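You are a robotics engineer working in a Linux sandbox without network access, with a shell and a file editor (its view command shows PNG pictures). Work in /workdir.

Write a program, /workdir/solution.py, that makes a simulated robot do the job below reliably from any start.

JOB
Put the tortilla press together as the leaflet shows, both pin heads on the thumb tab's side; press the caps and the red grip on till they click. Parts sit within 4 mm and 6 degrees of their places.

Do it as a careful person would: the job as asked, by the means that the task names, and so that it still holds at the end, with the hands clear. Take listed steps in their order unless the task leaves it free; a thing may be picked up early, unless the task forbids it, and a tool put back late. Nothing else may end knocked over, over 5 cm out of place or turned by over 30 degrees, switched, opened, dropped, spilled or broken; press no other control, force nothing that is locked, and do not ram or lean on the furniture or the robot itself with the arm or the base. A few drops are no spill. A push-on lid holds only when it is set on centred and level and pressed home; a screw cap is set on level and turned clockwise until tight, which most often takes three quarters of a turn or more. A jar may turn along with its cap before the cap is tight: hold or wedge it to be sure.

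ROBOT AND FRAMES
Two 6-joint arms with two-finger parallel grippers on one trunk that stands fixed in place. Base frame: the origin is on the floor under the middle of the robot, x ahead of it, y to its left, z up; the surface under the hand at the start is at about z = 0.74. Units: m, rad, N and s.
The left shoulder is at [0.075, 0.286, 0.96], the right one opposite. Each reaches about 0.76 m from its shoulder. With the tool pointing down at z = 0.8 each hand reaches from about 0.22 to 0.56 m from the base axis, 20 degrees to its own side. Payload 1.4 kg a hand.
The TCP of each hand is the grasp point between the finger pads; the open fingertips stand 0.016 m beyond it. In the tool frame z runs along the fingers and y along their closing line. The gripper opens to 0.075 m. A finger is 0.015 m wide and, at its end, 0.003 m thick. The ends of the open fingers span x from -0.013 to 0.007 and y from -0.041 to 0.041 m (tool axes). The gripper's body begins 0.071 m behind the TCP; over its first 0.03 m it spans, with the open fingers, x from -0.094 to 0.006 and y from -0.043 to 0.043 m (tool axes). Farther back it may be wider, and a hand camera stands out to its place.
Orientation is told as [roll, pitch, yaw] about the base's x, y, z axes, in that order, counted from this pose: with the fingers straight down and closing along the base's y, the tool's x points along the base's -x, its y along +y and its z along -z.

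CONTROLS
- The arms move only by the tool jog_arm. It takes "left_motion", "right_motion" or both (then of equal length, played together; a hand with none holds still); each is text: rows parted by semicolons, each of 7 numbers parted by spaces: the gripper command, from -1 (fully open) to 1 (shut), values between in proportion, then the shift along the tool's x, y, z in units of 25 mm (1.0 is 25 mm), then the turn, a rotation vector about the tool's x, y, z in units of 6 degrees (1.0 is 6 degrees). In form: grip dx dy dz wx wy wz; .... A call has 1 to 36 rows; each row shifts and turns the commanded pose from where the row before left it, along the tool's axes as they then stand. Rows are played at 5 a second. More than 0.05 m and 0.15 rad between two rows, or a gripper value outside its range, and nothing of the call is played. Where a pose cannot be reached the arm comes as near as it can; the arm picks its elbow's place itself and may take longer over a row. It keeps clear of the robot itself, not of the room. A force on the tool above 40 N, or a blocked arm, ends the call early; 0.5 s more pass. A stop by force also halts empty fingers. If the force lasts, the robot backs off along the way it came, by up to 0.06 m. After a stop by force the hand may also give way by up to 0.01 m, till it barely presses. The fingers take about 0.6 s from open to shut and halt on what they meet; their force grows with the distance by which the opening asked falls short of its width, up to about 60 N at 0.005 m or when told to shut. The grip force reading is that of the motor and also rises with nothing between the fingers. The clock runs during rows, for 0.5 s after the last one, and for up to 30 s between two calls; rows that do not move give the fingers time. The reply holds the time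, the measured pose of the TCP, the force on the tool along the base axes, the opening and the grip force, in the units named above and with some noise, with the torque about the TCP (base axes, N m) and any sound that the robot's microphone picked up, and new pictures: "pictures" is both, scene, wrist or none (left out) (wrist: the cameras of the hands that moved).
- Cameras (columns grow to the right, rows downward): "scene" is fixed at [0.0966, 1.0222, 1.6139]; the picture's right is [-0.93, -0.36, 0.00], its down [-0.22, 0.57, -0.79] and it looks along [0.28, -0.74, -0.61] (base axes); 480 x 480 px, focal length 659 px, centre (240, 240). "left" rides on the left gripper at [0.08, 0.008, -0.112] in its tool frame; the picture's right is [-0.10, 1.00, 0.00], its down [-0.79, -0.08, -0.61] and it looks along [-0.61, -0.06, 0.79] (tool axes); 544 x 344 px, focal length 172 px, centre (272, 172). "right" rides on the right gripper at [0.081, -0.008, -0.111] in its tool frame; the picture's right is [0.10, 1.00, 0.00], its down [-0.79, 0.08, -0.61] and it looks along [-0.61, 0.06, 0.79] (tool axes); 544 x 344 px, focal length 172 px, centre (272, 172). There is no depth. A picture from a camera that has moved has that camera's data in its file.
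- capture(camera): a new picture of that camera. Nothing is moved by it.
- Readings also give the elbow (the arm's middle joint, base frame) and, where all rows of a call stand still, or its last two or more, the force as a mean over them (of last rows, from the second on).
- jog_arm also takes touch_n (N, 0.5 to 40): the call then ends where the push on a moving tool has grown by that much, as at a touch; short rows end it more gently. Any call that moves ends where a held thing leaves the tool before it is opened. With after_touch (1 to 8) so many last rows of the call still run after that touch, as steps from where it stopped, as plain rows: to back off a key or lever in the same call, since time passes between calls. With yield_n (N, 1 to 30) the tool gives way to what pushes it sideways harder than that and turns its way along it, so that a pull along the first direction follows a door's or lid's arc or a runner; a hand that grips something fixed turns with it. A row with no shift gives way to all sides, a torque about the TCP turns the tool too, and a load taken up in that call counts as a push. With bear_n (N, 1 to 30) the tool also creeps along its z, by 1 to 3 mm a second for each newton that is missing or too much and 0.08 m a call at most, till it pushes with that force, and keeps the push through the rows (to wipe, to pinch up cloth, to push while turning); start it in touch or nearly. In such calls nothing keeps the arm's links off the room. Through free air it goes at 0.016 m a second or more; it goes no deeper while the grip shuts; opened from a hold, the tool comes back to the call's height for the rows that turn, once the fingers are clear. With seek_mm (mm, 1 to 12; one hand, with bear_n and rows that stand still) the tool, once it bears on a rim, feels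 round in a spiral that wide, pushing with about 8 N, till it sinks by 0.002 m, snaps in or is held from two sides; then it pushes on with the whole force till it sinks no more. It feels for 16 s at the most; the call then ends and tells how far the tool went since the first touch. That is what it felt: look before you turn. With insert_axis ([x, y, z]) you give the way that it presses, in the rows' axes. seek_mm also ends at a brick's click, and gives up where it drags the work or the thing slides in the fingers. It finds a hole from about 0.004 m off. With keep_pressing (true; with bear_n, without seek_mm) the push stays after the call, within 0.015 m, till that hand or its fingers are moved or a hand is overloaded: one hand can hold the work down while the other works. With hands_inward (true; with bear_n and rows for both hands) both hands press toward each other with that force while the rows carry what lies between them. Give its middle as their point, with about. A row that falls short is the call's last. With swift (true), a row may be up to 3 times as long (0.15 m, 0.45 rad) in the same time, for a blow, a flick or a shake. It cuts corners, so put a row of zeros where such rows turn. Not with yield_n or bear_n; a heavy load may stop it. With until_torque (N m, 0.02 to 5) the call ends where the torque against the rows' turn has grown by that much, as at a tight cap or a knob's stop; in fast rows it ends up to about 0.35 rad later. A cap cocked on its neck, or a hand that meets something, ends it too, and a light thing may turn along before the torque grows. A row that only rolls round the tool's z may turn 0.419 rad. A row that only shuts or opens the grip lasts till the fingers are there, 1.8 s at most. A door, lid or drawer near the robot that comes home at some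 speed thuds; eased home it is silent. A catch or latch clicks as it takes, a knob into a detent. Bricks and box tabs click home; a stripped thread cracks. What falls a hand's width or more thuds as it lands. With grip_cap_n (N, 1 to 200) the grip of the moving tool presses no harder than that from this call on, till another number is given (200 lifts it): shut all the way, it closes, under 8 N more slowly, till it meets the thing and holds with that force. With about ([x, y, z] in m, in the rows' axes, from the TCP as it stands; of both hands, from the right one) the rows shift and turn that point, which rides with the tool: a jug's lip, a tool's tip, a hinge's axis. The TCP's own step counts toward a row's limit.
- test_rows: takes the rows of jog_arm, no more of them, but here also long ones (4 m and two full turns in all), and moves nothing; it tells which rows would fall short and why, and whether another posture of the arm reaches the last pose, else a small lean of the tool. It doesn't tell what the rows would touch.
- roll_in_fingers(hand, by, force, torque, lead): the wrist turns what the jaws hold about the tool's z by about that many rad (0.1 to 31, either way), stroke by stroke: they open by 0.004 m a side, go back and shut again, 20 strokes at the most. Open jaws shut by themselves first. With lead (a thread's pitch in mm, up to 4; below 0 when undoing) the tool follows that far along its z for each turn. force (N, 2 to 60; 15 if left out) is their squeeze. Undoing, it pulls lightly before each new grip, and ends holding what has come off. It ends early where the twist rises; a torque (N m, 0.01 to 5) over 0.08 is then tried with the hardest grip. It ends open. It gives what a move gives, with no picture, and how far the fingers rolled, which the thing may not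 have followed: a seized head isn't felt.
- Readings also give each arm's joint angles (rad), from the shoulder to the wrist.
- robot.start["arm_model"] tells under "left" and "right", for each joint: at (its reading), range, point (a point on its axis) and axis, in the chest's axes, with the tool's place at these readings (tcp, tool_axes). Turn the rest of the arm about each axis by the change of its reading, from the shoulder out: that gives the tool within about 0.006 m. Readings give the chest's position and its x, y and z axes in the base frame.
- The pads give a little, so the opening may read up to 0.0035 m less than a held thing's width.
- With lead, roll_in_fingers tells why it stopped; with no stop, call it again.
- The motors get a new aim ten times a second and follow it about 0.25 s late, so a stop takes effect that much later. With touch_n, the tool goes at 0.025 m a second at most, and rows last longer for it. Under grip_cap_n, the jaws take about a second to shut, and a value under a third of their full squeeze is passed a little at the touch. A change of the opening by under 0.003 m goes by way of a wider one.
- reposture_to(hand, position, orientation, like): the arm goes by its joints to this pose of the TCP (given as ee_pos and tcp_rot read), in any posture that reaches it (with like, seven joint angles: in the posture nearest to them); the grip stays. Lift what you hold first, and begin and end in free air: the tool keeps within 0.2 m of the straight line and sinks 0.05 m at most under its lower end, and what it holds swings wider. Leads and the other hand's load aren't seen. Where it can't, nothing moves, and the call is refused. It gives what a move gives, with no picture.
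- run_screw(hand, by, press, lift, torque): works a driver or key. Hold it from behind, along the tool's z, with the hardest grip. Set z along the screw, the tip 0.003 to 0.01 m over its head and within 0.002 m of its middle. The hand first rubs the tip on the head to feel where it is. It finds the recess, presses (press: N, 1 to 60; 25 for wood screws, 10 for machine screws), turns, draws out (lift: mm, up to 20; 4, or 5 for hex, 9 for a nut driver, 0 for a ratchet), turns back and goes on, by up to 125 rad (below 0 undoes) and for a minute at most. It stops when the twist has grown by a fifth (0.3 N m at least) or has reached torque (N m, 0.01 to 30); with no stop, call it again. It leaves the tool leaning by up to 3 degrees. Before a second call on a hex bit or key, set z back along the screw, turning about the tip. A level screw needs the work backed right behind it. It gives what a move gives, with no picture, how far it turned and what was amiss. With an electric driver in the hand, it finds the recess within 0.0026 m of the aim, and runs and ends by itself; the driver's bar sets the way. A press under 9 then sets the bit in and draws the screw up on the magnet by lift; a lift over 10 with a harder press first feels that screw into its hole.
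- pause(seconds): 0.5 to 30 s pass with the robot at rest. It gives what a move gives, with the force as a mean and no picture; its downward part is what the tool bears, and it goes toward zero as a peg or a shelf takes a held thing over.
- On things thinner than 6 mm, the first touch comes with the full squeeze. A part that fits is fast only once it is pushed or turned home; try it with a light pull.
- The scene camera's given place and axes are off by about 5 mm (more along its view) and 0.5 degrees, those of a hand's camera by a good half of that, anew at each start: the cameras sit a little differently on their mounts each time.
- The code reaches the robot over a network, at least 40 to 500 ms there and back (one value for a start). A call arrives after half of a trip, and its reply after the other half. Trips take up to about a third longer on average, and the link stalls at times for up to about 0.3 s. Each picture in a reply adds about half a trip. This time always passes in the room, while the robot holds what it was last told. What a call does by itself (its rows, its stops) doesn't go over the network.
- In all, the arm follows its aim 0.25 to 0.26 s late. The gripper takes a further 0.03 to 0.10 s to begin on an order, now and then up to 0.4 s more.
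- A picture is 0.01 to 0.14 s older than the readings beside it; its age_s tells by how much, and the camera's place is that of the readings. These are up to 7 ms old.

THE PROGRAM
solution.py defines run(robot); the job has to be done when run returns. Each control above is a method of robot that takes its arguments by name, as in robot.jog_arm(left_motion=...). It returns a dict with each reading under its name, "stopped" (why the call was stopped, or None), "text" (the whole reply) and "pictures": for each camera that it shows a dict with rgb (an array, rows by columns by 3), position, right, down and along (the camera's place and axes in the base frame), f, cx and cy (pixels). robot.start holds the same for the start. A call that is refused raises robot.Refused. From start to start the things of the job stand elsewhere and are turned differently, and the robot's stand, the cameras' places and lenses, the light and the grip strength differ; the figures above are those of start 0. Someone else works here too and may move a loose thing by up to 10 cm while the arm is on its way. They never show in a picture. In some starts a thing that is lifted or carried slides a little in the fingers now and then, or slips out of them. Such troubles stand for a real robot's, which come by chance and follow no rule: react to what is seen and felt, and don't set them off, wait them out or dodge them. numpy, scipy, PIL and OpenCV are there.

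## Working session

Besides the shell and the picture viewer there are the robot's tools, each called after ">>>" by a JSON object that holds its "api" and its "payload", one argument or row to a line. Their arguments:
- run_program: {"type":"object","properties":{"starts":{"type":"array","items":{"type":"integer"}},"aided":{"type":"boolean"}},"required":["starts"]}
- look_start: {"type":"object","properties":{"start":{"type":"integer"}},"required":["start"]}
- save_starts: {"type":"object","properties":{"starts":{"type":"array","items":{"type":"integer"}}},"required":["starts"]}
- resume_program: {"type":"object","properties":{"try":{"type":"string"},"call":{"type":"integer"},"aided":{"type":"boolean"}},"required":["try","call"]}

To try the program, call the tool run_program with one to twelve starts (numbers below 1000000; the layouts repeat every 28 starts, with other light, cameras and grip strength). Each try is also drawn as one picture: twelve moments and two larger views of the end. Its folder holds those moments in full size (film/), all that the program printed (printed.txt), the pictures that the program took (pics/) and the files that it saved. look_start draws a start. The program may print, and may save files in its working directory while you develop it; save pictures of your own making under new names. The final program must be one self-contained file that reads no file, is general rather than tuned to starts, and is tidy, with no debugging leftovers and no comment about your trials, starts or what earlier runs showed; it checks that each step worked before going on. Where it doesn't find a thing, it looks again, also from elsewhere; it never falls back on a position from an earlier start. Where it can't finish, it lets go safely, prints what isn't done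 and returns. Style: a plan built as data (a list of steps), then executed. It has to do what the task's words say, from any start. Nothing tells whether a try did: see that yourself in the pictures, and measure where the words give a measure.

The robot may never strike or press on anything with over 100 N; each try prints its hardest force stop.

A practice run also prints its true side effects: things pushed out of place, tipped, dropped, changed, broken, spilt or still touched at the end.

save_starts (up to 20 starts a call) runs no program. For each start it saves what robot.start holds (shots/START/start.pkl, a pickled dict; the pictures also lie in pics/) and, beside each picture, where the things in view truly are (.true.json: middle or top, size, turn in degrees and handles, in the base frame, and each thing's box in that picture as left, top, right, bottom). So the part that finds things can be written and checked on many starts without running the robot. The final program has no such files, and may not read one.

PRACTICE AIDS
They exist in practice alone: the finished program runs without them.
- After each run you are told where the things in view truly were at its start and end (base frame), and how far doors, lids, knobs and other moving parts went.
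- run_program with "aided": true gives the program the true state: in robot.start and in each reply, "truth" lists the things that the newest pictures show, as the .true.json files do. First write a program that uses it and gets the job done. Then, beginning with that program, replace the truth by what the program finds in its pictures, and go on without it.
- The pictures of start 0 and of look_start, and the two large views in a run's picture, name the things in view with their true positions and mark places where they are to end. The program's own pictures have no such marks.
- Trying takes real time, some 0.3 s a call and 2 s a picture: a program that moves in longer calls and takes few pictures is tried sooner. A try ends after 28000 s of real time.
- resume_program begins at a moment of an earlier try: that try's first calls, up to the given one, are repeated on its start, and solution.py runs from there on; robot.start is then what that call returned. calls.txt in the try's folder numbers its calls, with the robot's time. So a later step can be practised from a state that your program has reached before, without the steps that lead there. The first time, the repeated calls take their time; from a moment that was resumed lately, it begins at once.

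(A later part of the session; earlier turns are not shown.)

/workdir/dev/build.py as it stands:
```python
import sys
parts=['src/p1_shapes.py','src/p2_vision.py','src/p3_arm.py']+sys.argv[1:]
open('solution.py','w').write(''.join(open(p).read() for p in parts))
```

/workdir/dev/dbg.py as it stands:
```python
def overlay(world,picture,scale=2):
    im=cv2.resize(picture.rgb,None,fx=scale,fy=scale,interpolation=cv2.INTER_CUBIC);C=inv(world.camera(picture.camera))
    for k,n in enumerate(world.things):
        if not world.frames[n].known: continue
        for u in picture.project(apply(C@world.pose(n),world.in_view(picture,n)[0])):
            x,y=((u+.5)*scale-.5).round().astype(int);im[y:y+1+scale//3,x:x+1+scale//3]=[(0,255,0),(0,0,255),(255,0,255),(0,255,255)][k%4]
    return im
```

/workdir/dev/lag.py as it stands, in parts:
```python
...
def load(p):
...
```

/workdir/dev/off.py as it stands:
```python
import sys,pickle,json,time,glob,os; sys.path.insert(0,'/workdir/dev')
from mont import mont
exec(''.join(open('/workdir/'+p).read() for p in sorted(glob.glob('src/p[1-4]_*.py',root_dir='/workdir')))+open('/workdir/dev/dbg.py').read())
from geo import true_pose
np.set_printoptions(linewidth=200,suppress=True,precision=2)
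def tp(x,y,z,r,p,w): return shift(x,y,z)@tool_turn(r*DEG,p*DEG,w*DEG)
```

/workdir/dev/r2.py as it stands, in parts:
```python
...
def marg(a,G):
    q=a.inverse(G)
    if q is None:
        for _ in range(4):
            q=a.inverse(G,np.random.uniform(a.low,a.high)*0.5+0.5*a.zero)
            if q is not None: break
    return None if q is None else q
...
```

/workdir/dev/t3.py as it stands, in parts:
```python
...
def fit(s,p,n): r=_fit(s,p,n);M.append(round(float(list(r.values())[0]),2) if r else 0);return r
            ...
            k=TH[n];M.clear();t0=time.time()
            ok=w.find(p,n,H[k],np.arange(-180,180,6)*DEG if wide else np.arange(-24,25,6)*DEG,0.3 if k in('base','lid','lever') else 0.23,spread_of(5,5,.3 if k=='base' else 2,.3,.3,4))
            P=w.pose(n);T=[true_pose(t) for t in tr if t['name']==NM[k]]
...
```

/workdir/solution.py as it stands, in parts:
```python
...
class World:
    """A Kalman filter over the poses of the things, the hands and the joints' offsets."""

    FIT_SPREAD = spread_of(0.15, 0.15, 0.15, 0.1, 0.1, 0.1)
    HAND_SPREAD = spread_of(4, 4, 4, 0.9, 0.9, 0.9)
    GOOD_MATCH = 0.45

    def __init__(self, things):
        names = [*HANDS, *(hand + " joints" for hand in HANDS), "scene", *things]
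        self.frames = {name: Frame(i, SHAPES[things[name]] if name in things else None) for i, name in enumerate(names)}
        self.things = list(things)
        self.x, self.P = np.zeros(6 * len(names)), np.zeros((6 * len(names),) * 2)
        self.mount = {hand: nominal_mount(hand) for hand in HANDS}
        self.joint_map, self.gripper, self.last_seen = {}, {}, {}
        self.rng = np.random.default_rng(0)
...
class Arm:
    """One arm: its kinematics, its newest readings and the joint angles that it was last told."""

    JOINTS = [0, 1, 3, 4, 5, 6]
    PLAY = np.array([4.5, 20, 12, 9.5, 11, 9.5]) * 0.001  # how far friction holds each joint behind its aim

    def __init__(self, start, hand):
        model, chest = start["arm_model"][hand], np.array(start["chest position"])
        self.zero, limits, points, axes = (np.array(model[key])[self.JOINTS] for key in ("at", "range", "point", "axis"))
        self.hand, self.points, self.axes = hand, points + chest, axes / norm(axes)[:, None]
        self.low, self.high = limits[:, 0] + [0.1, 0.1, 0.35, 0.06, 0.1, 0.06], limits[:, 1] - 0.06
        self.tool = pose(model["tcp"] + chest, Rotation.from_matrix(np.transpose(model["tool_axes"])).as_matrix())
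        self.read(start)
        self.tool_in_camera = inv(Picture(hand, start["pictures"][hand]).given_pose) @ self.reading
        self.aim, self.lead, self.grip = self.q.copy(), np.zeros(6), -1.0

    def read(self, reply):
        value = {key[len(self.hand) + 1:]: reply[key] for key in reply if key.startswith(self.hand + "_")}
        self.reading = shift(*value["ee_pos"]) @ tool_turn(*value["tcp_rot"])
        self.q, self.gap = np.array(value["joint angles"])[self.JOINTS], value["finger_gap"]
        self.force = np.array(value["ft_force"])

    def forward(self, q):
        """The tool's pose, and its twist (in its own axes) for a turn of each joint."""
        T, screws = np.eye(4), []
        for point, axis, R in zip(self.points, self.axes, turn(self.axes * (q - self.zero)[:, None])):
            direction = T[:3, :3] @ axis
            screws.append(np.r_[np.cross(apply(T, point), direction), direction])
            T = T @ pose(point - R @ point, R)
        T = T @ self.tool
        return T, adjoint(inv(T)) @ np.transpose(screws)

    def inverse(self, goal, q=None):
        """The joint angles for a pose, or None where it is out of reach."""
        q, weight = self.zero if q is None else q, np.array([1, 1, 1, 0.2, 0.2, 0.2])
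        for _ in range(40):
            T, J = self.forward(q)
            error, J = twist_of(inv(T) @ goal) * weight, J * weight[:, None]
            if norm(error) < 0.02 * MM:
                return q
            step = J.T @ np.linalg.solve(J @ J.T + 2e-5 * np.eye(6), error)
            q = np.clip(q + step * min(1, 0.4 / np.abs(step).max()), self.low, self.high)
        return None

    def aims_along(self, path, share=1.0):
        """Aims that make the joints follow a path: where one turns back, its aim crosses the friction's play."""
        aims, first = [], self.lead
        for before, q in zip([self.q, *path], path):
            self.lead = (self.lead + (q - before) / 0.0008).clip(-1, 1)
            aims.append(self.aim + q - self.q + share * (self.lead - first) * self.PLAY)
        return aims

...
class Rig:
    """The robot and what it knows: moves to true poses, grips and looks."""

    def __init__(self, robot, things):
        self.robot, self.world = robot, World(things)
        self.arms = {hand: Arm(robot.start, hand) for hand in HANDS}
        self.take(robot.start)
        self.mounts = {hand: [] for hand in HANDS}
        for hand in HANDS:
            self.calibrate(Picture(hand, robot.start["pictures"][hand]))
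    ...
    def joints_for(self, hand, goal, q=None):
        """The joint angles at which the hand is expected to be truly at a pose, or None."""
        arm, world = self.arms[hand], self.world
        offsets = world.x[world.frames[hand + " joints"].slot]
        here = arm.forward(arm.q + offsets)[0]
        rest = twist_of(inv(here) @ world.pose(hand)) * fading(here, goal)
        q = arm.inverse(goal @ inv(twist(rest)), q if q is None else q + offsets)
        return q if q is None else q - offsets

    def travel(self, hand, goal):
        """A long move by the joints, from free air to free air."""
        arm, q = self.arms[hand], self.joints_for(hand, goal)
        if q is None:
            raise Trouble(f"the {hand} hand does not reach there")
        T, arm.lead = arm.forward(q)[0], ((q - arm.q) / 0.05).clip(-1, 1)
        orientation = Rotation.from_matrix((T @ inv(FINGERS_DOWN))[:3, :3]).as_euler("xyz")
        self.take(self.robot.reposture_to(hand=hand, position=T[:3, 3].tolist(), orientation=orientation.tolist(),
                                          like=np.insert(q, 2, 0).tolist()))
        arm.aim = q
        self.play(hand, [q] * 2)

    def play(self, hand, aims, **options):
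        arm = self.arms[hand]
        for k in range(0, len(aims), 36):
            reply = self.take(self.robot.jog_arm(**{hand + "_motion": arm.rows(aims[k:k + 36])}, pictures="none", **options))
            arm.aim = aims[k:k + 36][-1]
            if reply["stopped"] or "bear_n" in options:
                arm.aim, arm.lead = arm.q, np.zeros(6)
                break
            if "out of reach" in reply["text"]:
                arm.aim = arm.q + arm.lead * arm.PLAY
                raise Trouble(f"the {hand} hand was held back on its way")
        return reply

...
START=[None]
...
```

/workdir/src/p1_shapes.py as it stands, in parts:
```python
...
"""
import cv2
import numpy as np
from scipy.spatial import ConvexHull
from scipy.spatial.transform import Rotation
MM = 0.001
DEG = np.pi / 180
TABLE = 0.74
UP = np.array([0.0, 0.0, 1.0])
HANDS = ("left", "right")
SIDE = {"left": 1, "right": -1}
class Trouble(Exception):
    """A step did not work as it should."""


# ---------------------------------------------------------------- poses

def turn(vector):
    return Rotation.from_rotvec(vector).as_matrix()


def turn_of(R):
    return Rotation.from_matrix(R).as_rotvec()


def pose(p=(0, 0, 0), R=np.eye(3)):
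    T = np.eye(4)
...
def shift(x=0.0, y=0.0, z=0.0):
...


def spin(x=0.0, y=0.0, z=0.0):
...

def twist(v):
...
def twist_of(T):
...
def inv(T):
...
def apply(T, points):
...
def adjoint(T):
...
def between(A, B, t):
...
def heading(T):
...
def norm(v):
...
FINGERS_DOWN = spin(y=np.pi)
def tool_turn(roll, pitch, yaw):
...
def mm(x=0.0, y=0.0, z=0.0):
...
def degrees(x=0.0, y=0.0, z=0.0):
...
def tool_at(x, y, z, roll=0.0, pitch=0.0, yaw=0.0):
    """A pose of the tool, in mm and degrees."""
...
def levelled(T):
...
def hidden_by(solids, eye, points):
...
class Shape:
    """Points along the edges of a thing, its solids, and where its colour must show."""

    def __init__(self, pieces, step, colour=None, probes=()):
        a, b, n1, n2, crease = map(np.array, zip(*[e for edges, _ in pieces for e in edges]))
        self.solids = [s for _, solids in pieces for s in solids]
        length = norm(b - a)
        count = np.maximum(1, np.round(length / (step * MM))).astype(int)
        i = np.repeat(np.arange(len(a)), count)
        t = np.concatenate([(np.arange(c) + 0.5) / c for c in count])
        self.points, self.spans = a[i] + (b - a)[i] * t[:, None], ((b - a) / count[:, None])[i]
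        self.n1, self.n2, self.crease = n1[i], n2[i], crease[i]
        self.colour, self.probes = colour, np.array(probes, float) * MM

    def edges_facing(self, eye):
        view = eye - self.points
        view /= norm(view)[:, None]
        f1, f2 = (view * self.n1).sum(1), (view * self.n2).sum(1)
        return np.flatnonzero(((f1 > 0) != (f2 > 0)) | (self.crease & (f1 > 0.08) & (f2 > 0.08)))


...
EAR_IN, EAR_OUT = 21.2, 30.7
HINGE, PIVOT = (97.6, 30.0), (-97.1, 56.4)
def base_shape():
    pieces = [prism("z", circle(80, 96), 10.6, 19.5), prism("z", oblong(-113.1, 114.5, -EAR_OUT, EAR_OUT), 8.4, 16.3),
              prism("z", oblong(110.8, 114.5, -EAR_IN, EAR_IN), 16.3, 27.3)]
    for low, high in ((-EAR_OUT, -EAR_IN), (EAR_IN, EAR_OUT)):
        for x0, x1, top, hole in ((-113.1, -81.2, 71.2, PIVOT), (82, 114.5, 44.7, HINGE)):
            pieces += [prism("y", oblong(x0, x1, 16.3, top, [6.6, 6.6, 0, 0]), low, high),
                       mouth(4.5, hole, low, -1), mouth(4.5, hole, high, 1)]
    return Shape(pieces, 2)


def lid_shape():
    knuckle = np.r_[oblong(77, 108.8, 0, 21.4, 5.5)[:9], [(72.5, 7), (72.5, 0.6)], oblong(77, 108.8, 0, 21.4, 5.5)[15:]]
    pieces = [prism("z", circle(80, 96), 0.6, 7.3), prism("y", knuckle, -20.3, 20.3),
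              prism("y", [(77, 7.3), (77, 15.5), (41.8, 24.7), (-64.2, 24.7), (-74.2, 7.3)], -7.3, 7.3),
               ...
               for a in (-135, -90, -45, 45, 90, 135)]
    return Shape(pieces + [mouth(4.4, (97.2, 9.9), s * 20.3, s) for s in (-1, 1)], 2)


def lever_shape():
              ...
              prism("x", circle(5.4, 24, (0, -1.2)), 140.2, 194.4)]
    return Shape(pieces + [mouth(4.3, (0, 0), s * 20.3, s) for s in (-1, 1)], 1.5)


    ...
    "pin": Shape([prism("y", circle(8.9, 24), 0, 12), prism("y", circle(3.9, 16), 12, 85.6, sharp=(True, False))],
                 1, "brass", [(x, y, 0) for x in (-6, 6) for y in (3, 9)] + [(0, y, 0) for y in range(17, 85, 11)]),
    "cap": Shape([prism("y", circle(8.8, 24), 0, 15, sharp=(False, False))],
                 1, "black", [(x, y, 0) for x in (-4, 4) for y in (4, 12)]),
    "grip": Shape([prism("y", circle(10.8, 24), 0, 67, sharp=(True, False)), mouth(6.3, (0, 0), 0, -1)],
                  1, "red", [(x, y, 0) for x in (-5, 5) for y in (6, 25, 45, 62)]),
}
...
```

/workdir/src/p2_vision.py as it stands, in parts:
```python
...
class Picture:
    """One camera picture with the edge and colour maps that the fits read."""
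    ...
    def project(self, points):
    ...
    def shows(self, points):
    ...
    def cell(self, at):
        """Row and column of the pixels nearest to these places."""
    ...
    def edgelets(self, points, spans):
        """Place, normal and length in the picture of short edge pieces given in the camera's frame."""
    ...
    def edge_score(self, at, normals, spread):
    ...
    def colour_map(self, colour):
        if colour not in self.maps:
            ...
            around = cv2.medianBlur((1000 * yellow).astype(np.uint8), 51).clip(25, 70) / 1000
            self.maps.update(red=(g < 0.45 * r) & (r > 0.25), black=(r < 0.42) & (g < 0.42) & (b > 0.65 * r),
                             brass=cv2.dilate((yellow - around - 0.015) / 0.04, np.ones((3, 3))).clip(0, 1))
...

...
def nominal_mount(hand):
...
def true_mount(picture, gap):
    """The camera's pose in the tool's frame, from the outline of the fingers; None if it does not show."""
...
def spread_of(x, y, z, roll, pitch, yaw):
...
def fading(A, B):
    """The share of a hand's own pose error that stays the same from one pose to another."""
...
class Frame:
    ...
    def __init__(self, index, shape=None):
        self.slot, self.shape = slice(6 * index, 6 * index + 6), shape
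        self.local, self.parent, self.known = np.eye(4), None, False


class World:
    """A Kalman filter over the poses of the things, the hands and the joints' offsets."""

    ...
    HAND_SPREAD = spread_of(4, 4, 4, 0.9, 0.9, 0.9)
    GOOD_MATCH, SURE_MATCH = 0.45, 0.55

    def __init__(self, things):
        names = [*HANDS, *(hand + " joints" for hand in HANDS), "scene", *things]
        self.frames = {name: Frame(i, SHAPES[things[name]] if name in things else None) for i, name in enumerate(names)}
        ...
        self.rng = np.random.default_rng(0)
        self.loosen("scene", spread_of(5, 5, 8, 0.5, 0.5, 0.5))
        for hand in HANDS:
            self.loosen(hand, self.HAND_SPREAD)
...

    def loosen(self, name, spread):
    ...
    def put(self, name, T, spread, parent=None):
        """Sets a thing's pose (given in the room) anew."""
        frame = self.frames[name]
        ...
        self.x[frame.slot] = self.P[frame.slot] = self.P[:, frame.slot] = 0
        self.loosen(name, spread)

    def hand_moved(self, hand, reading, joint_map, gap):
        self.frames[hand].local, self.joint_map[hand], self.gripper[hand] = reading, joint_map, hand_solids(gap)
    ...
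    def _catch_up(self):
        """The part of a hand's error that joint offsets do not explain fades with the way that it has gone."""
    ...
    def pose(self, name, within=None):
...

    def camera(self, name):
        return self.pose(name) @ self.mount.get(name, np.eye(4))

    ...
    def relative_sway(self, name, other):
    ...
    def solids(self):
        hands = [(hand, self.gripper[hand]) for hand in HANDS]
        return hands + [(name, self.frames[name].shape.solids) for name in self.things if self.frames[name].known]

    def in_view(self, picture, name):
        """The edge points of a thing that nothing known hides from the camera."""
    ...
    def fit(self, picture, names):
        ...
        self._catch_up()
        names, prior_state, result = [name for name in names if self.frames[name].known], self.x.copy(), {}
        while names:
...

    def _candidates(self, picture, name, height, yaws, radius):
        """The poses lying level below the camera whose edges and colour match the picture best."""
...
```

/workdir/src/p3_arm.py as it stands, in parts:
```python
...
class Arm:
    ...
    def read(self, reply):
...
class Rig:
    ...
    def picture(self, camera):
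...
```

View /tmp/a.png

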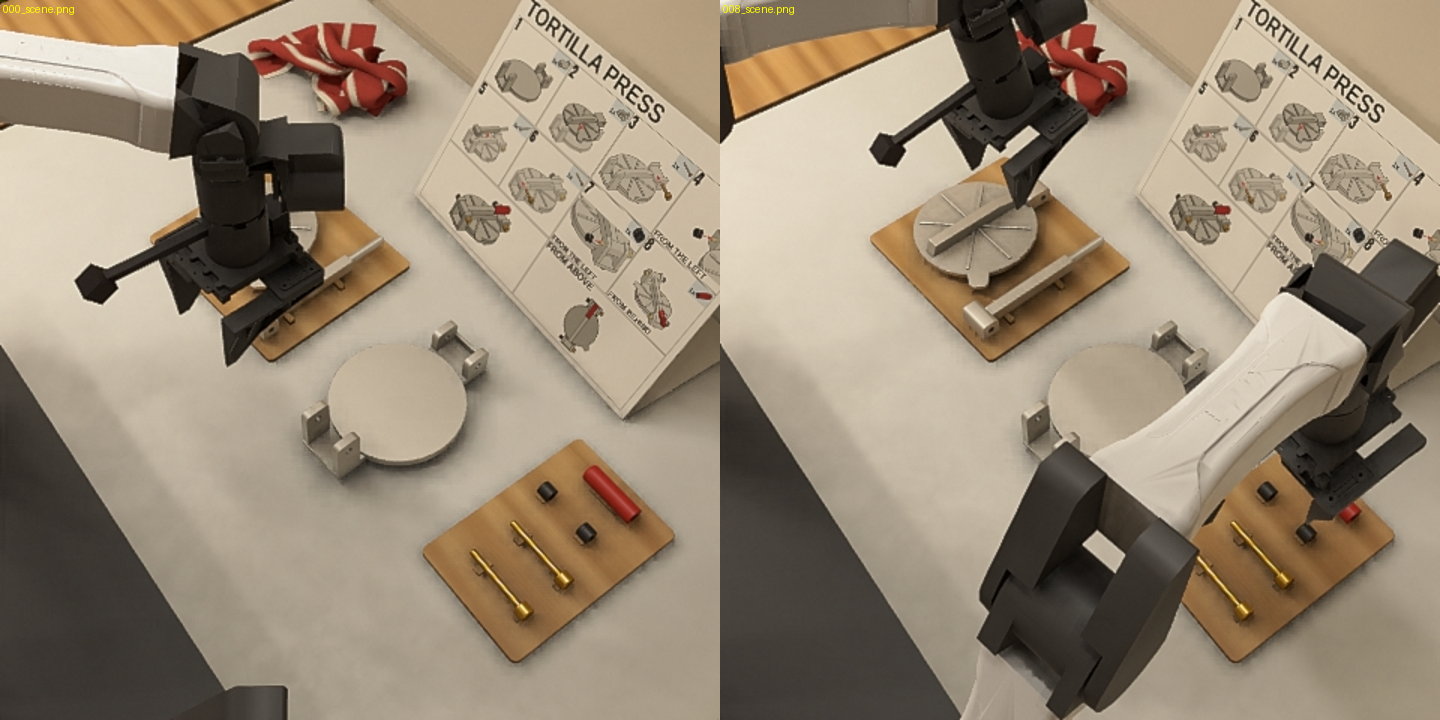

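```bash
cd /workdir; python3 - <<'E'
p='src/p2_vision.py';s=open(p).read()
a=s.index("    def _candidates");
s=s[:a]+'''    def _is_free(self, name, middles):
        """For places of a thing's middle, whether no other thing of its kind is known to lie there."""
        shape, free = self.frames[name].shape, np.ones(len(middles), bool)
        for other in self.things:
            if other != name and self.frames[other].known and self.frames[other].shape is shape:
                free &= norm(middles[:, None] - apply(self.pose(other), shape.probes)).min(1) > 0.016
        return free

    def _candidates(self, picture, name, height, yaws, radius):
        """The poses lying level below the camera whose edges and colour match the picture best."""
        shape, camera = self.frames[name].shape, self.camera(picture.camera)
        into, tile, found = inv(camera), 0.1, []
        for corner in np.stack(np.meshgrid(*[np.arange(-4, 5) * tile] * 2), -1).reshape(-1, 2):
            middle = np.r_[camera[:2, 3] + corner, height]
            if norm(corner - [0.1, 0]) > radius:
                continue
            steps = np.arange(-tile / 2, tile / 2, 3 * MM if shape.colour else 4 * MM)
            grid = np.stack(np.meshgrid(steps, steps, [0.0]), -1).reshape(-1, 3)
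            grid = grid[picture.shows(apply(into, middle + grid))]
            for hand in HANDS:
                back = inv(self.pose(hand))
                grid = grid[~hidden_by(self.gripper[hand], apply(back, camera[:3, 3]), apply(back, middle + grid))]
            for yaw in yaws:
                T = shift(*middle) @ spin(z=yaw)
                A, offsets, bonus = into @ T, grid, 0
                if shape.colour:
                    probes = apply(A, shape.probes) + (grid @ into[:3, :3].T)[:, None]
                    bonus = picture.colour_map(shape.colour)[picture.cell(picture.project(probes))].mean(1)
                    likely = (bonus > 0.4) & self._is_free(name, grid + apply(T, shape.middle))
                    offsets, bonus = grid[likely], bonus[likely]
                if len(offsets) == 0:
                    continue
                eye = inv(A)[:3, 3]
                i = self.rng.permutation(shape.edges_facing(eye))[:200]
                i = i[~hidden_by(shape.solids, eye, shape.points[i])]
                points = apply(A, shape.points[i])
                normals = picture.edgelets(points, shape.spans[i] @ A[:3, :3].T)[1]
                at = picture.project(points + (offsets @ into[:3, :3].T)[:, None])
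                score = picture.edge_score(at, normals, 2) + 0.5 * bonus
                found.append((score.max(), shift(*offsets[score.argmax()]) @ T))
        return [T for _, T in sorted(found, key=lambda item: -item[0])]

    def colour_share(self, picture, name):
        shape, A = self.frames[name].shape, inv(self.camera(picture.camera)) @ self.pose(name)
        if not shape.colour:
            return 1.0
        return picture.colour_map(shape.colour)[picture.cell(picture.project(apply(A, shape.probes)))].mean()

    def _put_as_seen(self, picture, name, T, tilt):
        """Sets a thing's pose so that its place in the picture is known, but not its place in the room."""
        self.put(name, T, np.array([0.06, 0.06, tilt[0], tilt[1], tilt[1], 15 * DEG]))
        motion = picture.motion(inv(self.camera(picture.camera)) @ T, self.frames[name].shape.points[::7]).reshape(-1, 6)
        J = self.relative_sway(name, picture.camera)
        information = J.T @ (motion.T @ motion / len(motion) / 2 ** 2) @ J
        self.P = np.linalg.solve(np.eye(len(self.x)) + self.P @ information, self.P)

    def find(self, picture, name, height, yaws, radius, tilt):
        """Searches a picture for a thing whose place is not known; tells whether it was found."""
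        self._catch_up()
        frame, before, tried, results = self.frames[name], (self.x.copy(), self.P.copy()), [], []
        for T in self._candidates(picture, name, height, yaws, radius):
            if any(norm(twist_of(inv(T) @ other) * [1, 1, 1, 0, 0, 0.05]) < 0.02 for other in tried):
                continue
            tried.append(T)
            self._put_as_seen(picture, name, T, tilt)
            match, T_fitted = self.fit(picture, [name]).get(name, 0), self.pose(name)
            whole = len(self.in_view(picture, name)[0]) / len(frame.shape.edges_facing(
                apply(inv(T_fitted), self.camera(picture.camera)[:3, 3])))
            match *= min(1, whole / 0.5) * min(1, self.colour_share(picture, name) / 0.7)
            results.append((match * self._is_free(name, apply(T_fitted, [frame.shape.middle]))[0], T, self.x, self.P))
            self.x, self.P = before[0].copy(), before[1].copy()
            if len(tried) == 5:
                break
        match, *state = max(results, key=lambda result: result[0], default=[0])
        frame.known = match > self.SURE_MATCH
        if frame.known:
            frame.local, self.x, self.P = state
        return frame.known
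'''
s=s.replace("red=(g < 0.45 * r) & (r > 0.25)","red=(g < 0.55 * r) & (b > 0.7 * g) & (r > 0.25)")
open(p,'w').write(s)
p='src/p1_shapes.py';s=open(p).read()
s=s.replace("self.colour, self.probes = colour, np.array(probes, float) * MM","self.colour, self.probes, self.middle = colour, np.array(probes, float) * MM, self.points.mean(0)")
open(p,'w').write(s)
E
sed -i "s/spread_of(5,5,.3 if k=='base' else 2,.3,.3,4)/(0.3*MM if k=='base' else 1*MM,0.3*DEG)/" dev/t3.py
OMP_NUM_THREADS=1 python3 dev/t3.py 0 2 4 7 10 12 14 17 20 24 26
```

```text
2 l lid True [0.7, 0.37, 0.36, 0.27, 0.25] [506. 326. 755.] [-11.  -5.  -1.] -0.0 1.3s
2 l lever True [0.68, 0.36, 0.44, 0.39, 0.54] [415. 200. 767.] [-16.  -5.  -0.] -0.0 0.9s
2 l base True [0.73, 0.42, 0.24, 0.3, 0.21] [496.  17. 740.] [-12.  -5.   1.] -0.0 1.0s
2 r grip True [0.87, 0.86, 0.43, 0.53, 0.87] [ 601. -243.  759.] [-11.  -3.   0.] -0.0 0.3s
2 r pin1 True [0.89, 0.5, 0.66, 0.5, 0.87] [ 492. -257.  757.] [-13.  -5.  -0.] 1.0 0.3s
2 r pin2 True [0.75, 0.45, 0.36, 0.27] [ 438. -256.  757.] [-12.  -4.  -0.] 2.0 0.3s
2 r cap1 True [0.91, 0.87, 0.82, 0.81, 0.85] [ 548. -234.  757.] [-11.  -4.  -0.] 3.0 0.2s
2 r cap2 True [0.91, 0.65, 0, 0, 0] [ 548. -173.  757.] [-11.  -3.  -0.] -4.0 0.2s
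4 l lid True [0.76, 0.4, 0.36, 0.4, 0.36] [509. 387. 755.] [-26.  -1.  -1.] 1.0 1.0s
4 l lever True [0.7, 0.58, 0.64, 0.52, 0.41] [405. 267. 766.] [-29.  -6.  -1.] 1.0 0.7s
4 l base True [0.81, 0.42, 0.43, 0.33, 0.35] [520.  55. 740.] [-17.   3.   1.] 2.0 0.9s
4 r grip True [0.89, 0.89, 0.74] [ 592. -183.  759.] [-7.  7.  0.] 2.0 0.2s
4 r pin1 True [0.74, 0.46, 0.55, 0.37, 0.34] [ 486. -204.  757.] [-6.  2. -0.] 4.0 0.3s
4 r pin2 False [0.55, 0.38, 0.51, 0.3, 0.31] [ 428. -210.  757.] [-10.  -1.  -0.] -26.0 0.3s
4 r cap1 True [0.95, 0.94, 0.9, 0.94, 0.83] [ 535. -118.  757.] [-9.  5. -0.] 2.0 0.2s
4 r cap2 True [0.94, 0.89, 0, 0.53, 0] [ 539. -178.  757.] [-7.  4. -0.] 2.0 0.2s
7 l lid True [0.75, 0.37, 0.32, 0.33, 0.38] [511. 335. 755.] [-0. -6. -1.] -3.0 1.0s
7 l lever True [0.87, 0.51, 0.44, 0.49, 0.31] [424. 208. 767.] [-10.  -0.  -0.] -4.0 0.8s
7 l base True [0.85, 0.36, 0.49, 0.29, 0.27] [477.  20. 740.] [-23.  -3.   0.] -4.0 0.9s
7 r grip True [0.81, 0.56, 0.8, 0.47, 0.8] [ 602. -243.  759.] [-10.  -3.   0.] -0.0 0.3s
7 r pin1 True [0.72, 0.61, 0.55, 0.56, 0.58] [ 495. -255.  757.] [-10.  -3.  -0.] 1.0 0.4s
7 r pin2 True [0.79, 0.55, 0.51, 0.44, 0.55] [ 440. -255.  757.] [-10.  -2.  -0.] -0.0 0.4s
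7 r cap1 True [0.97, 0.96, 0.95, 0.93, 0] [ 550. -233.  757.] [-9. -3.  0.] 1.0 0.2s
7 r cap2 True [0.96, 0.95, 0, 0, 0.58] [ 550. -173.  757.] [-9. -3. -0.] -0.0 0.2s
10 l lid True [0.73, 0.35, 0.38, 0.29, 0.29] [517. 338. 755.] [-2. -6. -1.] -3.0 1.2s
10 l lever True [0.84, 0.52, 0.42, 0.42, 0.34] [431. 211. 767.] [-10.  -1.  -0.] -3.0 0.9s
10 l base True [0.76, 0.33, 0.43, 0.21, 0.29] [498.  21. 740.] [-19.  -6.   1.] -3.0 1.1s
10 r grip True [0.84, 0.84, 0.55, 0.57, 0.82] [ 606. -238.  759.] [-1. -1.  0.] 0.0 0.3s
10 r pin1 True [0.71, 0.88, 0.47, 0.72, 0.48] [ 443. -260.  757.] [-3. -1. -0.] -1.0 0.3s
10 r pin2 True [0.6, 0.46, 0.47, 0.66, 0.41] [ 496. -254.  757.] [-5.  3. -0.] -0.0 0.4s
10 r cap1 True [0.96, 0.95, 0.93, 0.93, 0] [ 551. -228.  757.] [-2.  2. -0.] 5.0 0.2s
10 r cap2 True [0.95, 0.94, 0, 0.5, 0] [ 547. -168.  757.] [-4.  2. -0.] -6.0 0.2s
12 l lid True [0.77, 0.43, 0.31, 0.35, 0.38] [524. 277. 755.] [ 2. -2. -1.] -1.0 1.3s
12 l lever True [0.79, 0.51, 0.51, 0.51, 0.56] [431. 154. 767.] [-3. -2. -0.] -1.0 1.0s
12 l base True [0.34, 0.28, 0.87, 0.43, 0.38] [511. -34. 740.] [-10.  -6.   1.] -2.0 1.1s
12 r grip True [0.85, 0.8, 0.84, 0.81, 0.84] [ 606. -295.  759.] [-6. -5.  0.] -2.0 0.4s
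12 r pin1 True [0.65, 0.63, 0.43, 0.37, 0.66] [ 506. -309.  757.] [ 1. -6. -0.] -0.0 0.4s
12 r pin2 True [0.65, 0.32, 0.4, 0.43, 0.35] [ 452. -307.  757.] [ 2. -5. -0.] 2.0 0.4s
12 r cap1 True [0.92, 0.94, 0.94, 0.89, 0.87] [ 562. -224.  757.] [ 3. -4. -0.] -1.0 0.2s
12 r cap2 True [0.92, 0.94, 0, 0, 0] [ 561. -285.  757.] [ 2. -5. -0.] -4.0 0.2s
14 l lid True [0.75, 0.39, 0.43, 0.31, 0.31] [524. 317. 755.] [-12.  -3.  -1.] -1.0 1.4s
14 l lever True [0.77, 0, 0.42, 0.55, 0.57] [430. 192. 766.] [-15.  -3.  -1.] -0.0 1.1s
14 l base True [0.86, 0.48, 0.36, 0.44, 0.31] [502.  14. 740.] [-15.  -2.   1.] -1.0 1.4s
14 r grip True [0.88, 0.87, 0.54, 0.87, 0.58] [ 604. -244.  759.] [-8. -4.  0.] -1.0 0.4s
14 r pin1 True [0.64, 0.88, 0.88, 0.52, 0.41] [ 496. -256.  757.] [-9. -3. -0.] 0.0 0.4s
14 r pin2 True [0.64, 0.44, 0.52, 0.42, 0.35] [ 441. -256.  757.] [-9. -3. -0.] 1.0 0.5s
14 r cap1 True [0.91, 0.94, 0.92, 0.9, 0.75] [ 551. -234.  757.] [-8. -4. -0.] -3.0 0.2s
14 r cap2 True [0.91, 0.92, 0, 0.47, 0] [ 552. -174.  757.] [-7. -4. -0.] 3.0 0.2s
17 l lid True [0.76, 0.42, 0.42, 0.44, 0.29] [530. 433. 756.] [13.  5. -0.] -1.0 1.4s
17 l lever True [0.82, 0.48, 0.51, 0.54, 0.51] [440. 308. 767.] [ 9.  5. -0.] -1.0 1.0s
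17 l base True [0.78, 0.52, 0.35, 0.39, 0.2] [535. 105. 740.] [6. 7. 1.] -1.0 1.1s
17 r grip True [0.81, 0.82, 0.62, 0.81, 0.56] [ 616. -142.  759.] [ 4. -2.  0.] -1.0 0.3s
17 r pin1 True [0.65, 0.65, 0.51, 0.57, 0.52] [ 508. -154.  757.] [ 3. -1. -0.] -3.0 0.4s
17 r pin2 True [0.7, 0.53, 0.36, 0.57] [ 453. -153.  757.] [ 3. -0. -0.] -1.0 0.4s
17 r cap1 True [0.85, 0.92, 0.85, 0.91, 0] [ 564. -131.  757.] [ 5. -1. -0.] 0.0 0.2s
17 r cap2 True [0.86, 0.86, 0, 0, 0.32] [566. -71. 757.] [ 7. -1. -0.] 13.0 0.2s
20 l lid True [0.76, 0.5, 0.31, 0.65, 0.3] [537. 344. 755.] [-2. -2. -1.] -2.0 1.2s
20 l lever True [0.85, 0.51, 0.41, 0.54, 0.65] [434. 230. 767.] [-8. -0. -0.] -2.0 1.0s
20 l base True [0.84, 0.46, 0.37, 0.26, 0.31] [512.  19. 740.] [-15.  -4.   1.] -2.0 1.2s
20 r grip True [0.88, 0.88, 0.63, 0.87, 0.51] [ 610. -244.  759.] [-2. -4.  0.] 1.0 0.3s
20 r pin1 True [0.61, 0.78, 0.71, 0.5, 0.66] [ 501. -258.  756.] [-4. -5. -1.] 1.0 0.4s
20 r pin2 True [0.61, 0.46, 0.51, 0.62, 0.53] [ 449. -259.  757.] [-1. -6. -0.] 2.0 0.4s
20 r cap1 True [0.94, 0.94, 0.86, 0.81, 0] [ 558. -175.  757.] [-1. -5. -0.] 0.0 0.2s
20 r cap2 True [0.95, 0.91, 0.91, 0, 0.57] [ 559. -235.  757.] [-0. -5. -0.] 3.0 0.2s
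24 l lid True [0.71, 0.45, 0.39, 0.33, 0.39] [524. 233. 755.] [-16.   4.  -1.] 2.0 1.3s
24 l lever True [0.82, 0.46, 0.54, 0.53, 0.46] [432. 111. 767.] [-12.   2.  -0.] 2.0 1.1s
24 l base False [0.4, 0.25, 0.29, 0.34, 0.3] [711. 162. 740.] [206. 265.   0.] -10.0 1.2s
24 r base True [0.82, 0.53, 0.46, 0.39, 0.29] [502. -93. 740.] [6. 4. 1.] 3.0 1.0s
24 r grip True [0.85, 0.85, 0.86, 0.59] [ 630. -333.  759.] [18.  7.  0.] 3.0 0.3s
24 r pin1 True [0.7, 0.52, 0.51, 0.67, 0.51] [ 522. -351.  757.] [17.  1. -0.] 3.0 0.4s
24 r pin2 True [0.64, 0.49, 0.44] [ 466. -354.  757.] [16. -1. -0.] 2.0 0.3s
24 r cap1 True [0.97, 0.99, 0.97, 0.96, 0.93] [ 573. -265.  757.] [14.  5. -0.] 2.0 0.2s
24 r cap2 True [0.97, 0.97, 0, 0, 0.55] [ 577. -326.  757.] [18.  4. -0.] 4.0 0.2s
26 l lid True [0.76, 0.4, 0.4, 0.31, 0.37] [521. 317. 755.] [-4. -4. -1.] -1.0 1.3s
26 l lever True [0.77, 0.57, 0.44, 0.58, 0.45] [434. 188. 766.] [-8. -5. -1.] -1.0 0.9s
26 l base True [0.84, 0.3, 0.27, 0.46, 0.37] [526. -12. 740.] [-10.  -4.   1.] -1.0 1.2s
26 r grip True [0.87, 0.87, 0.55, 0.61, 0.87] [ 604. -245.  759.] [-8. -5.  0.] -1.0 0.3s
26 r pin1 True [0.77, 0.71, 0.69, 0.42, 0.62] [ 441. -257.  757.] [-9. -4. -0.] -0.0 0.4s
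26 r pin2 True [0.69, 0.61, 0.57, 0.5, 0.45] [ 495. -258.  757.] [-10.  -6.  -0.] -1.0 0.4s
26 r cap1 True [0.97, 0.93, 0.93, 0.93, 0.9] [ 552. -175.  757.] [-7. -5. -0.] -0.0 0.2s
26 r cap2 True [0.95, 0.93, 0.9, 0, 0] [ 551. -235.  757.] [-8. -5.  0.] -3.0 0.2s
```

```bash
cd /workdir; for r in 017 021 025 026; do echo == $r; grep look runs/${r}_start0/dev.txt | sed -E 's/(\| )?([a-z0-9 ]+ [01]\.[0-9]{2}) \[[^]]*\] \[[^]]*\]/\2/g' | cut -c1-130 | awk 'NR%2==1' | head -16; done; grep -i heard runs/0*/dev.txt | cut -c1-250 | head; grep -ih "stop" runs/0*/dev.txt | cut -c1-420 | head -5
```

```text
== 017
   5 look left d3.9/2.5 base 0.69 lid 0.74 lever 0.81 lid board 0.94
   46 look left d0.7/0.5 base 0.70
   55 look left d1.3/0.1 base 0.74
   61 look left d0.0/0.0 base 0.65
   65 look right d2.5/0.5 base 0.83 pin board 0.96
   75 look left d3.0/0.3 lid 0.70
   81 look left d0.9/0.4 lid 0.64
   85 look left d1.8/0.5 lid 0.66 lever 0.87
   90 look right d2.8/0.4 lid 0.75 base 0.84
   100 look right d0.5/0.1 lid 0.67 base 0.86
   104 look right d0.2/0.1 lid 0.71 base 0.88
   115 look right d1.3/0.5 lid 0.67 base 0.86
   119 look right d0.5/0.2 lid 0.72 base 0.85
   122 look right d0.3/0.2 lid 0.72 base 0.84
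   125 look right d0.2/0.1 lid 0.72 base 0.84
   128 look right d0.2/0.1 lid 0.71 base 0.81
== 021
   229 look left d1.1/0.6 pin1 0.92 base 0.79 lid 0.71
   243 look left d0.8/0.5 pin1 0.93 base 0.78 lid 0.73
   257 look left d0.6/0.1 pin1 0.93 base 0.71 lid 0.68
   271 look left d0.8/0.2 pin1 0.90 base 0.74 lid 0.72
   279 look left d0.1/0.1 pin1 0.91 base 0.75 lid 0.71
   293 look left d0.2/0.1 pin1 0.90 base 0.76 lid 0.72
   297 look left d0.0/0.0 pin1 0.91 base 0.77 lid 0.74
   301 look left d0.1/0.0 pin1 0.93 base 0.79 lid 0.73
   305 look left d0.1/0.0 pin1 0.97 base 0.75 lid 0.73
   309 look left d0.0/0.0 pin1 0.96 base 0.77 lid 0.73
   313 look left d0.1/0.0 pin1 0.95 base 0.76 lid 0.72
   317 look left d0.1/0.0 pin1 0.92 base 0.78 lid 0.73
   321 look left d0.1/0.0 pin1 0.93 base 0.77 lid 0.75
   325 look left d0.1/0.0 pin1 0.89 base 0.76 lid 0.72
   329 look left d0.0/0.0 pin1 0.90 base 0.77 lid 0.73
   333 look left d0.0/0.0 pin1 0.90 base 0.78 lid 0.75
== 025
   441 look right d1.7/0.2 cap1 0.90 cap2 0.97 pin2 0.83 grip 0.86
   453 look right d0.5/0.0 cap1 0.89 cap2 0.95 pin2 0.85 grip 0.76
   457 look right d0.0/0.0 cap1 0.82
   464 look right d2.4/0.5 cap1 0.93 base 0.68 lid 0.65
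   470 look right d1.3/0.3 cap1 0.93 base 0.72 lid 0.81
   480 look left d1.5/0.2 cap1 0.83 base 0.74 lid 0.66
   496 look left d1.2/0.2 cap1 0.75 base 0.74 lid 0.70
   500 look left d0.7/0.8 cap1 0.75 base 0.65 lid 0.56
== 026
   501 look left d0.3/0.1 cap1 0.81 pin1 0.82 base 0.72 lid 0.63
   507 look right d1.1/1.1 pin1 0.86 base 0.76 lid 0.75
   520 look left d1.1/0.5 cap1 0.82 base 0.83 lid 0.76
   539 look left d1.2/0.2 cap1 0.83 base 0.86 lid 0.75
   554 look left d0.1/0.0 cap1 0.84 base 0.87 lid 0.77
   558 look left d1.0/0.1 cap1 0.85 base 0.87 lid 0.77
   562 look left d0.1/0.1 cap1 0.86 base 0.88 lid 0.77
   566 look left d0.2/0.1 cap1 0.76 base 0.87 lid 0.78
   570 look left d0.5/0.0 cap1 0.73 base 0.85 lid 0.78
   574 look left d0.4/0.1 cap1 0.74 base 0.85 lid 0.78
   578 look left d1.0/0.1 cap1 0.85 base 0.84 lid 0.76
   582 look left d0.3/0.1 cap1 0.84 base 0.84 lid 0.77
   586 look left d0.6/0.1 cap1 0.86 base 0.83 lid 0.78
   590 look left d0.3/0.1 cap1 0.86 base 0.83 lid 0.78
   594 look left d0.3/0.1 cap1 0.89 base 0.83 lid 0.77
   598 look left d0.4/0.1 cap1 0.86 base 0.83 lid 0.78
runs/026_start0/dev.txt:576 jog_ r p[442.  -45.9 779. ] gap 4.3 F[3.1, -4.6, -2.1]  heard: snap
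227 jog_ r p[440.8 -86.9 786.2] gap 6.8 F[0.6, -0.4, -0.2] {'bear_n': 5, 'seek_mm': 4, 'insert_axis': [-0.8883576079134461, -0.014397600494234284, 0.45892643153593615]} the right tool went since the first touch: [-0.0003, 0.007, 0.0015] stopped in row 3 (right hand): it sank and bears again, or is held from two sides; the commanded pose is now the measured one
```

```bash
cd /workdir; python3 - <<'E'
p='src/p1_shapes.py';s=open(p).read()
s=s.replace('''    """Points along the edges of a thing, its solids, and where its colour must show."""

    def __init__(self, pieces, step, colour=None, probes=()):''','''    """Points along the edges of a thing, its solids, the match that proves it, and where its colour must show."""

    def __init__(self, pieces, step, sure, colour=None, probes=()):''')
s=s.replace("self.colour, self.probes, self.middle = colour, np.array(probes, float) * MM, self.points.mean(0)","self.sure, self.colour, self.probes = sure, colour, np.array(probes, float) * MM\n        self.middle = self.points.mean(0)")
s=s.replace("return Shape(pieces, 2)","return Shape(pieces, 2, 0.6)").replace("for s in (-1, 1)], 2)","for s in (-1, 1)], 2, 0.58)").replace("for s in (-1, 1)], 1.5)","for s in (-1, 1)], 1.5, 0.63)")
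s=s.replace('1, "brass"','1, 0.5, "brass"').replace('1, "black"','1, 0.7, "black"').replace('1, "red"','1, 0.65, "red"')
s=s.replace("from scipy.spatial import ConvexHull","from scipy.spatial import ConvexHull").replace("import cv2\n","from collections import namedtuple\n\nimport cv2\n")
open(p,'w').write(s)
p='src/p2_vision.py';s=open(p).read()
s=s.replace("self.local, self.parent, self.known = np.eye(4), None, False","self.local, self.parent, self.known, self.freedom = np.eye(4), None, False, np.zeros(6)")
s=s.replace("    GOOD_MATCH, SURE_MATCH = 0.45, 0.55\n","    GOOD_MATCH = 0.45\n")
s=s.replace('''        """Sets a thing's pose (given in the room) anew."""''','''        """Sets a thing's pose (given in the room) anew; the spread also tells how it may move there later."""''')
s=s.replace("""        self.loosen(name, spread)

    def hand_moved""","""        frame.freedom = spread
        self.loosen(name, spread)

    def knows(self, name):
        frame = self.frames[name]
        return frame.known and (frame.parent not in self.things or self.knows(frame.parent))

    def middle(self, name):
        return apply(self.pose(name), self.frames[name].shape.middle)

    def hand_moved""")
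s=s.replace("for name in self.things if self.frames[name].known]","for name in self.things if self.knows(name)]")
s=s.replace("[name for name in names if self.frames[name].known], self.x.copy(), {}","[name for name in names if self.knows(name)], self.x.copy(), {}")
s=s.replace("    def _is_free(",'''    def observe(self, picture, wanted):
        """Fits things and their neighbours, also on the guess that they have moved; gives each one's match."""
        self._catch_up()
        wanted = [name for name in wanted if self.knows(name)]
        names = [name for name in self.things if any(norm(self.middle(name) - self.middle(w)) < 0.15 for w in wanted)]
        before, best = (self.x.copy(), self.P.copy()), None
        for doubt in (0, 1.5, 4):
            self.x, self.P = before[0].copy(), before[1].copy()
            for name in wanted:
                self.loosen(name, doubt * self.frames[name].freedom)
            matches = self.fit(picture, names)
            matches = {name: matches[name] * min(1, self.colour_share(picture, name) / 0.4) for name in wanted if name in matches}
            merit = sum(match for match in matches.values() if match >= self.GOOD_MATCH)
            if best is None or merit > best[0] + 0.05:
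                best = merit, matches, self.x, self.P
            if doubt and all(match >= self.frames[name].shape.sure for name, match in best[1].items()):
                break
        _, matches, self.x, self.P = best
        return matches

    def _is_free(''')
s=s.replace("if other != name and self.frames[other].known and","if other != name and self.knows(other) and")
s=s.replace("""        frame.known = match > self.SURE_MATCH
        if frame.known:
            frame.local, self.x, self.P = state""","""        frame.known, frame.freedom = match > frame.shape.sure, np.array([3 * MM, 3 * MM, tilt[0], tilt[1], tilt[1], 4 * DEG])
        frame.local, self.x, self.P = state if frame.known else (last, *before)""")
s=s.replace("""        frame, before, tried, results = self.frames[name], (self.x.copy(), self.P.copy()), [], []
""","""        frame, before, tried, results = self.frames[name], (self.x.copy(), self.P.copy()), [], []
        last = frame.local = frame.local if frame.parent is None else self.pose(name) @ inv(twist(self.error(name)))
        frame.parent = None
""")
open(p,'w').write(s)
E
cat > src/p3_arm.py <<'E'


# ---------------------------------------------------------------- arms

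class Arm:
    """One arm: its kinematics, its newest readings and the joint angles that it was last told."""

    JOINTS = [0, 1, 3, 4, 5, 6]
    PLAY = np.array([4.5, 20, 12, 9.5, 11, 9.5]) * 0.001  # how far friction holds each joint behind its aim
    STIFFNESS = np.array([80, 80, 80, 16, 11, 10.0])  # N m per rad

    def __init__(self, start, hand):
        model, chest = start["arm_model"][hand], np.array(start["chest position"])
        self.zero, limits, points, axes = (np.array(model[key])[self.JOINTS] for key in ("at", "range", "point", "axis"))
        self.hand, self.points, self.axes = hand, points + chest, axes / norm(axes)[:, None]
        self.low, self.high = limits[:, 0] + [0.1, 0.1, 0.35, 0.06, 0.1, 0.06], limits[:, 1] - 0.06
        self.tool = pose(model["tcp"] + chest, Rotation.from_matrix(np.transpose(model["tool_axes"])).as_matrix())
        self.read(start)
        self.tool_in_camera = inv(Picture(hand, start["pictures"][hand]).given_pose) @ self.reading
        self.aim, self.lead, self.grip, self.load = self.q.copy(), np.zeros(6), -1.0, 0.0

    def read(self, reply):
        value = {key[len(self.hand) + 1:]: reply[key] for key in reply if key.startswith(self.hand + "_")}
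        self.reading = shift(*value["ee_pos"]) @ tool_turn(*value["tcp_rot"])
        self.q, self.gap = np.array(value["joint angles"])[self.JOINTS], value["finger_gap"]
        self.force = np.array(value["ft_force"])

    def forward(self, q):
        """The tool's pose, and its twist (in its own axes) for a turn of each joint."""
        T, screws = np.eye(4), []
        for point, axis, R in zip(self.points, self.axes, turn(self.axes * (q - self.zero)[:, None])):
            direction = T[:3, :3] @ axis
            screws.append(np.r_[np.cross(apply(T, point), direction), direction])
            T = T @ pose(point - R @ point, R)
        T = T @ self.tool
        return T, adjoint(inv(T)) @ np.transpose(screws)

    def inverse(self, goal, q=None):
        """The joint angles for a pose, or None where it is out of reach."""
        q, weight = self.zero if q is None else q, np.array([1, 1, 1, 0.2, 0.2, 0.2])
        for _ in range(40):
            T, J = self.forward(q)
            error, J = twist_of(inv(T) @ goal) * weight, J * weight[:, None]
            if norm(error) < 0.02 * MM:
                return q
            step = J.T @ np.linalg.solve(J @ J.T + 2e-5 * np.eye(6), error)
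            q = np.clip(q + step * min(1, 0.4 / np.abs(step).max()), self.low, self.high)
        return None

    def give(self, force, point):
        """How far the aims must lead the joints for a force at a point of the tool, both in the tool's axes."""
        return self.forward(self.q)[1].T @ np.r_[force, np.cross(point, force)] / self.STIFFNESS

    def aims_along(self, path, push=0.0, share=1.0):
        """Aims that make the joints follow a path: where one turns back, its aim crosses the friction's play.

        They stay so near to the path that a hand that is held up presses with little more than `push` N.
        """
        aims, first = [], self.lead
        room = 2.2 * self.PLAY + 0.004 + (push + 1.4 * self.load) * norm(self.forward(self.q)[1][:3].T) / self.STIFFNESS
        for before, q in zip([self.q, *path], path):
            self.lead = (self.lead + (q - before) / 0.0008).clip(-1, 1)
            aims.append(q + (self.aim - self.q + share * (self.lead - first) * self.PLAY).clip(-room, room))
        return aims

    def in_short_steps(self, aims):
        """The aims, with more put between those that lie too far apart for one row."""
        short = []
        for a, b in zip([self.aim, *aims], aims):
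            way = twist_of(inv(self.forward(a)[0]) @ self.forward(b)[0])
            count = int(max(norm(way[:3]) / 0.042, norm(way[3:]) / 0.13)) + 1
            short += [a + (b - a) * (k + 1) / count for k in range(count)]
        return short

    def rows(self, aims):
        poses = [self.forward(q)[0] for q in (self.aim, *aims)]
        steps = [twist_of(inv(a) @ b) / np.repeat([25 * MM, 6 * DEG], 3) for a, b in zip(poses, poses[1:])]
        return ";".join(" ".join("%.4f" % v for v in (self.grip, *step)) for step in steps)


class Rig:
    """The robot and what it knows: moves to true poses, grips and looks."""

    SAFE_HEIGHT = TABLE + 0.14

    def __init__(self, robot, things):
        self.robot, self.world, self.clicks = robot, World(things), 0
        self.arms = {hand: Arm(robot.start, hand) for hand in HANDS}
        self.held, self.mounts = {}, {hand: [] for hand in HANDS}
        self.take(robot.start)
        for hand in HANDS:
            self.calibrate(Picture(hand, robot.start["pictures"][hand]))

    def take(self, reply):
        for hand, arm in self.arms.items():
            arm.read(reply)
            self.moved(hand)
        self.listen(reply)
        return reply

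    def listen(self, reply):
        self.clicks += any("heard" in line and ("snap" in line or "click" in line) for line in reply["text"].splitlines())

    def moved(self, hand):
        arm = self.arms[hand]
        self.world.hand_moved(hand, arm.reading, arm.forward(arm.q)[1], arm.gap)

    # ---- seeing

    def calibrate(self, picture):
        mount = true_mount(picture, self.arms[picture.camera].gap)
        if mount is not None:
            nominal = nominal_mount(picture.camera)
            self.mounts[picture.camera].append(twist_of(inv(nominal) @ mount))
            self.world.mount[picture.camera] = nominal @ twist(np.median(self.mounts[picture.camera], 0))

    def picture(self, hand):
        reply = self.robot.capture(camera=hand)
        self.listen(reply)
        picture = Picture(hand, reply["pictures"][hand])
        self.arms[hand].reading = picture.given_pose @ self.arms[hand].tool_in_camera
        self.moved(hand)
        return picture

    def look(self, hands, *names):
        """Takes a picture with each of the hands; each of the things has to show in one of them."""
        seen = dict.fromkeys(names, 0)
        for hand in hands:
            for name, match in self.world.observe(self.picture(hand), names).items():
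                seen[name] = max(seen[name], match)
        for name in names:
            if seen[name] < max(World.GOOD_MATCH, self.world.frames[name].shape.sure - 0.1):
                raise NotSeen(name)

    # ---- moving

    def joints_for(self, hand, goal, q=None):
        """The joint angles at which the hand is expected to be truly at a pose, or None."""
        arm, world = self.arms[hand], self.world
        offsets = world.x[world.frames[hand + " joints"].slot]
        here = arm.forward(arm.q + offsets)[0]
        rest = twist_of(inv(here) @ world.pose(hand)) * fading(here, goal)
        q = arm.inverse(goal @ inv(twist(rest)), q if q is None else q + offsets)
        return q if q is None else q - offsets

    def reposture(self, hand, goal):
        """A move by the joints through free air, after which the robot's aim is known exactly."""
        arm, q = self.arms[hand], self.joints_for(hand, goal)
        if q is None:
            raise Trouble(f"the {hand} hand does not reach there")
        T = arm.forward(q)[0]
        orientation = Rotation.from_matrix((T @ inv(FINGERS_DOWN))[:3, :3]).as_euler("xyz")
        lead = ((q - arm.q) / 0.05).clip(-1, 1)
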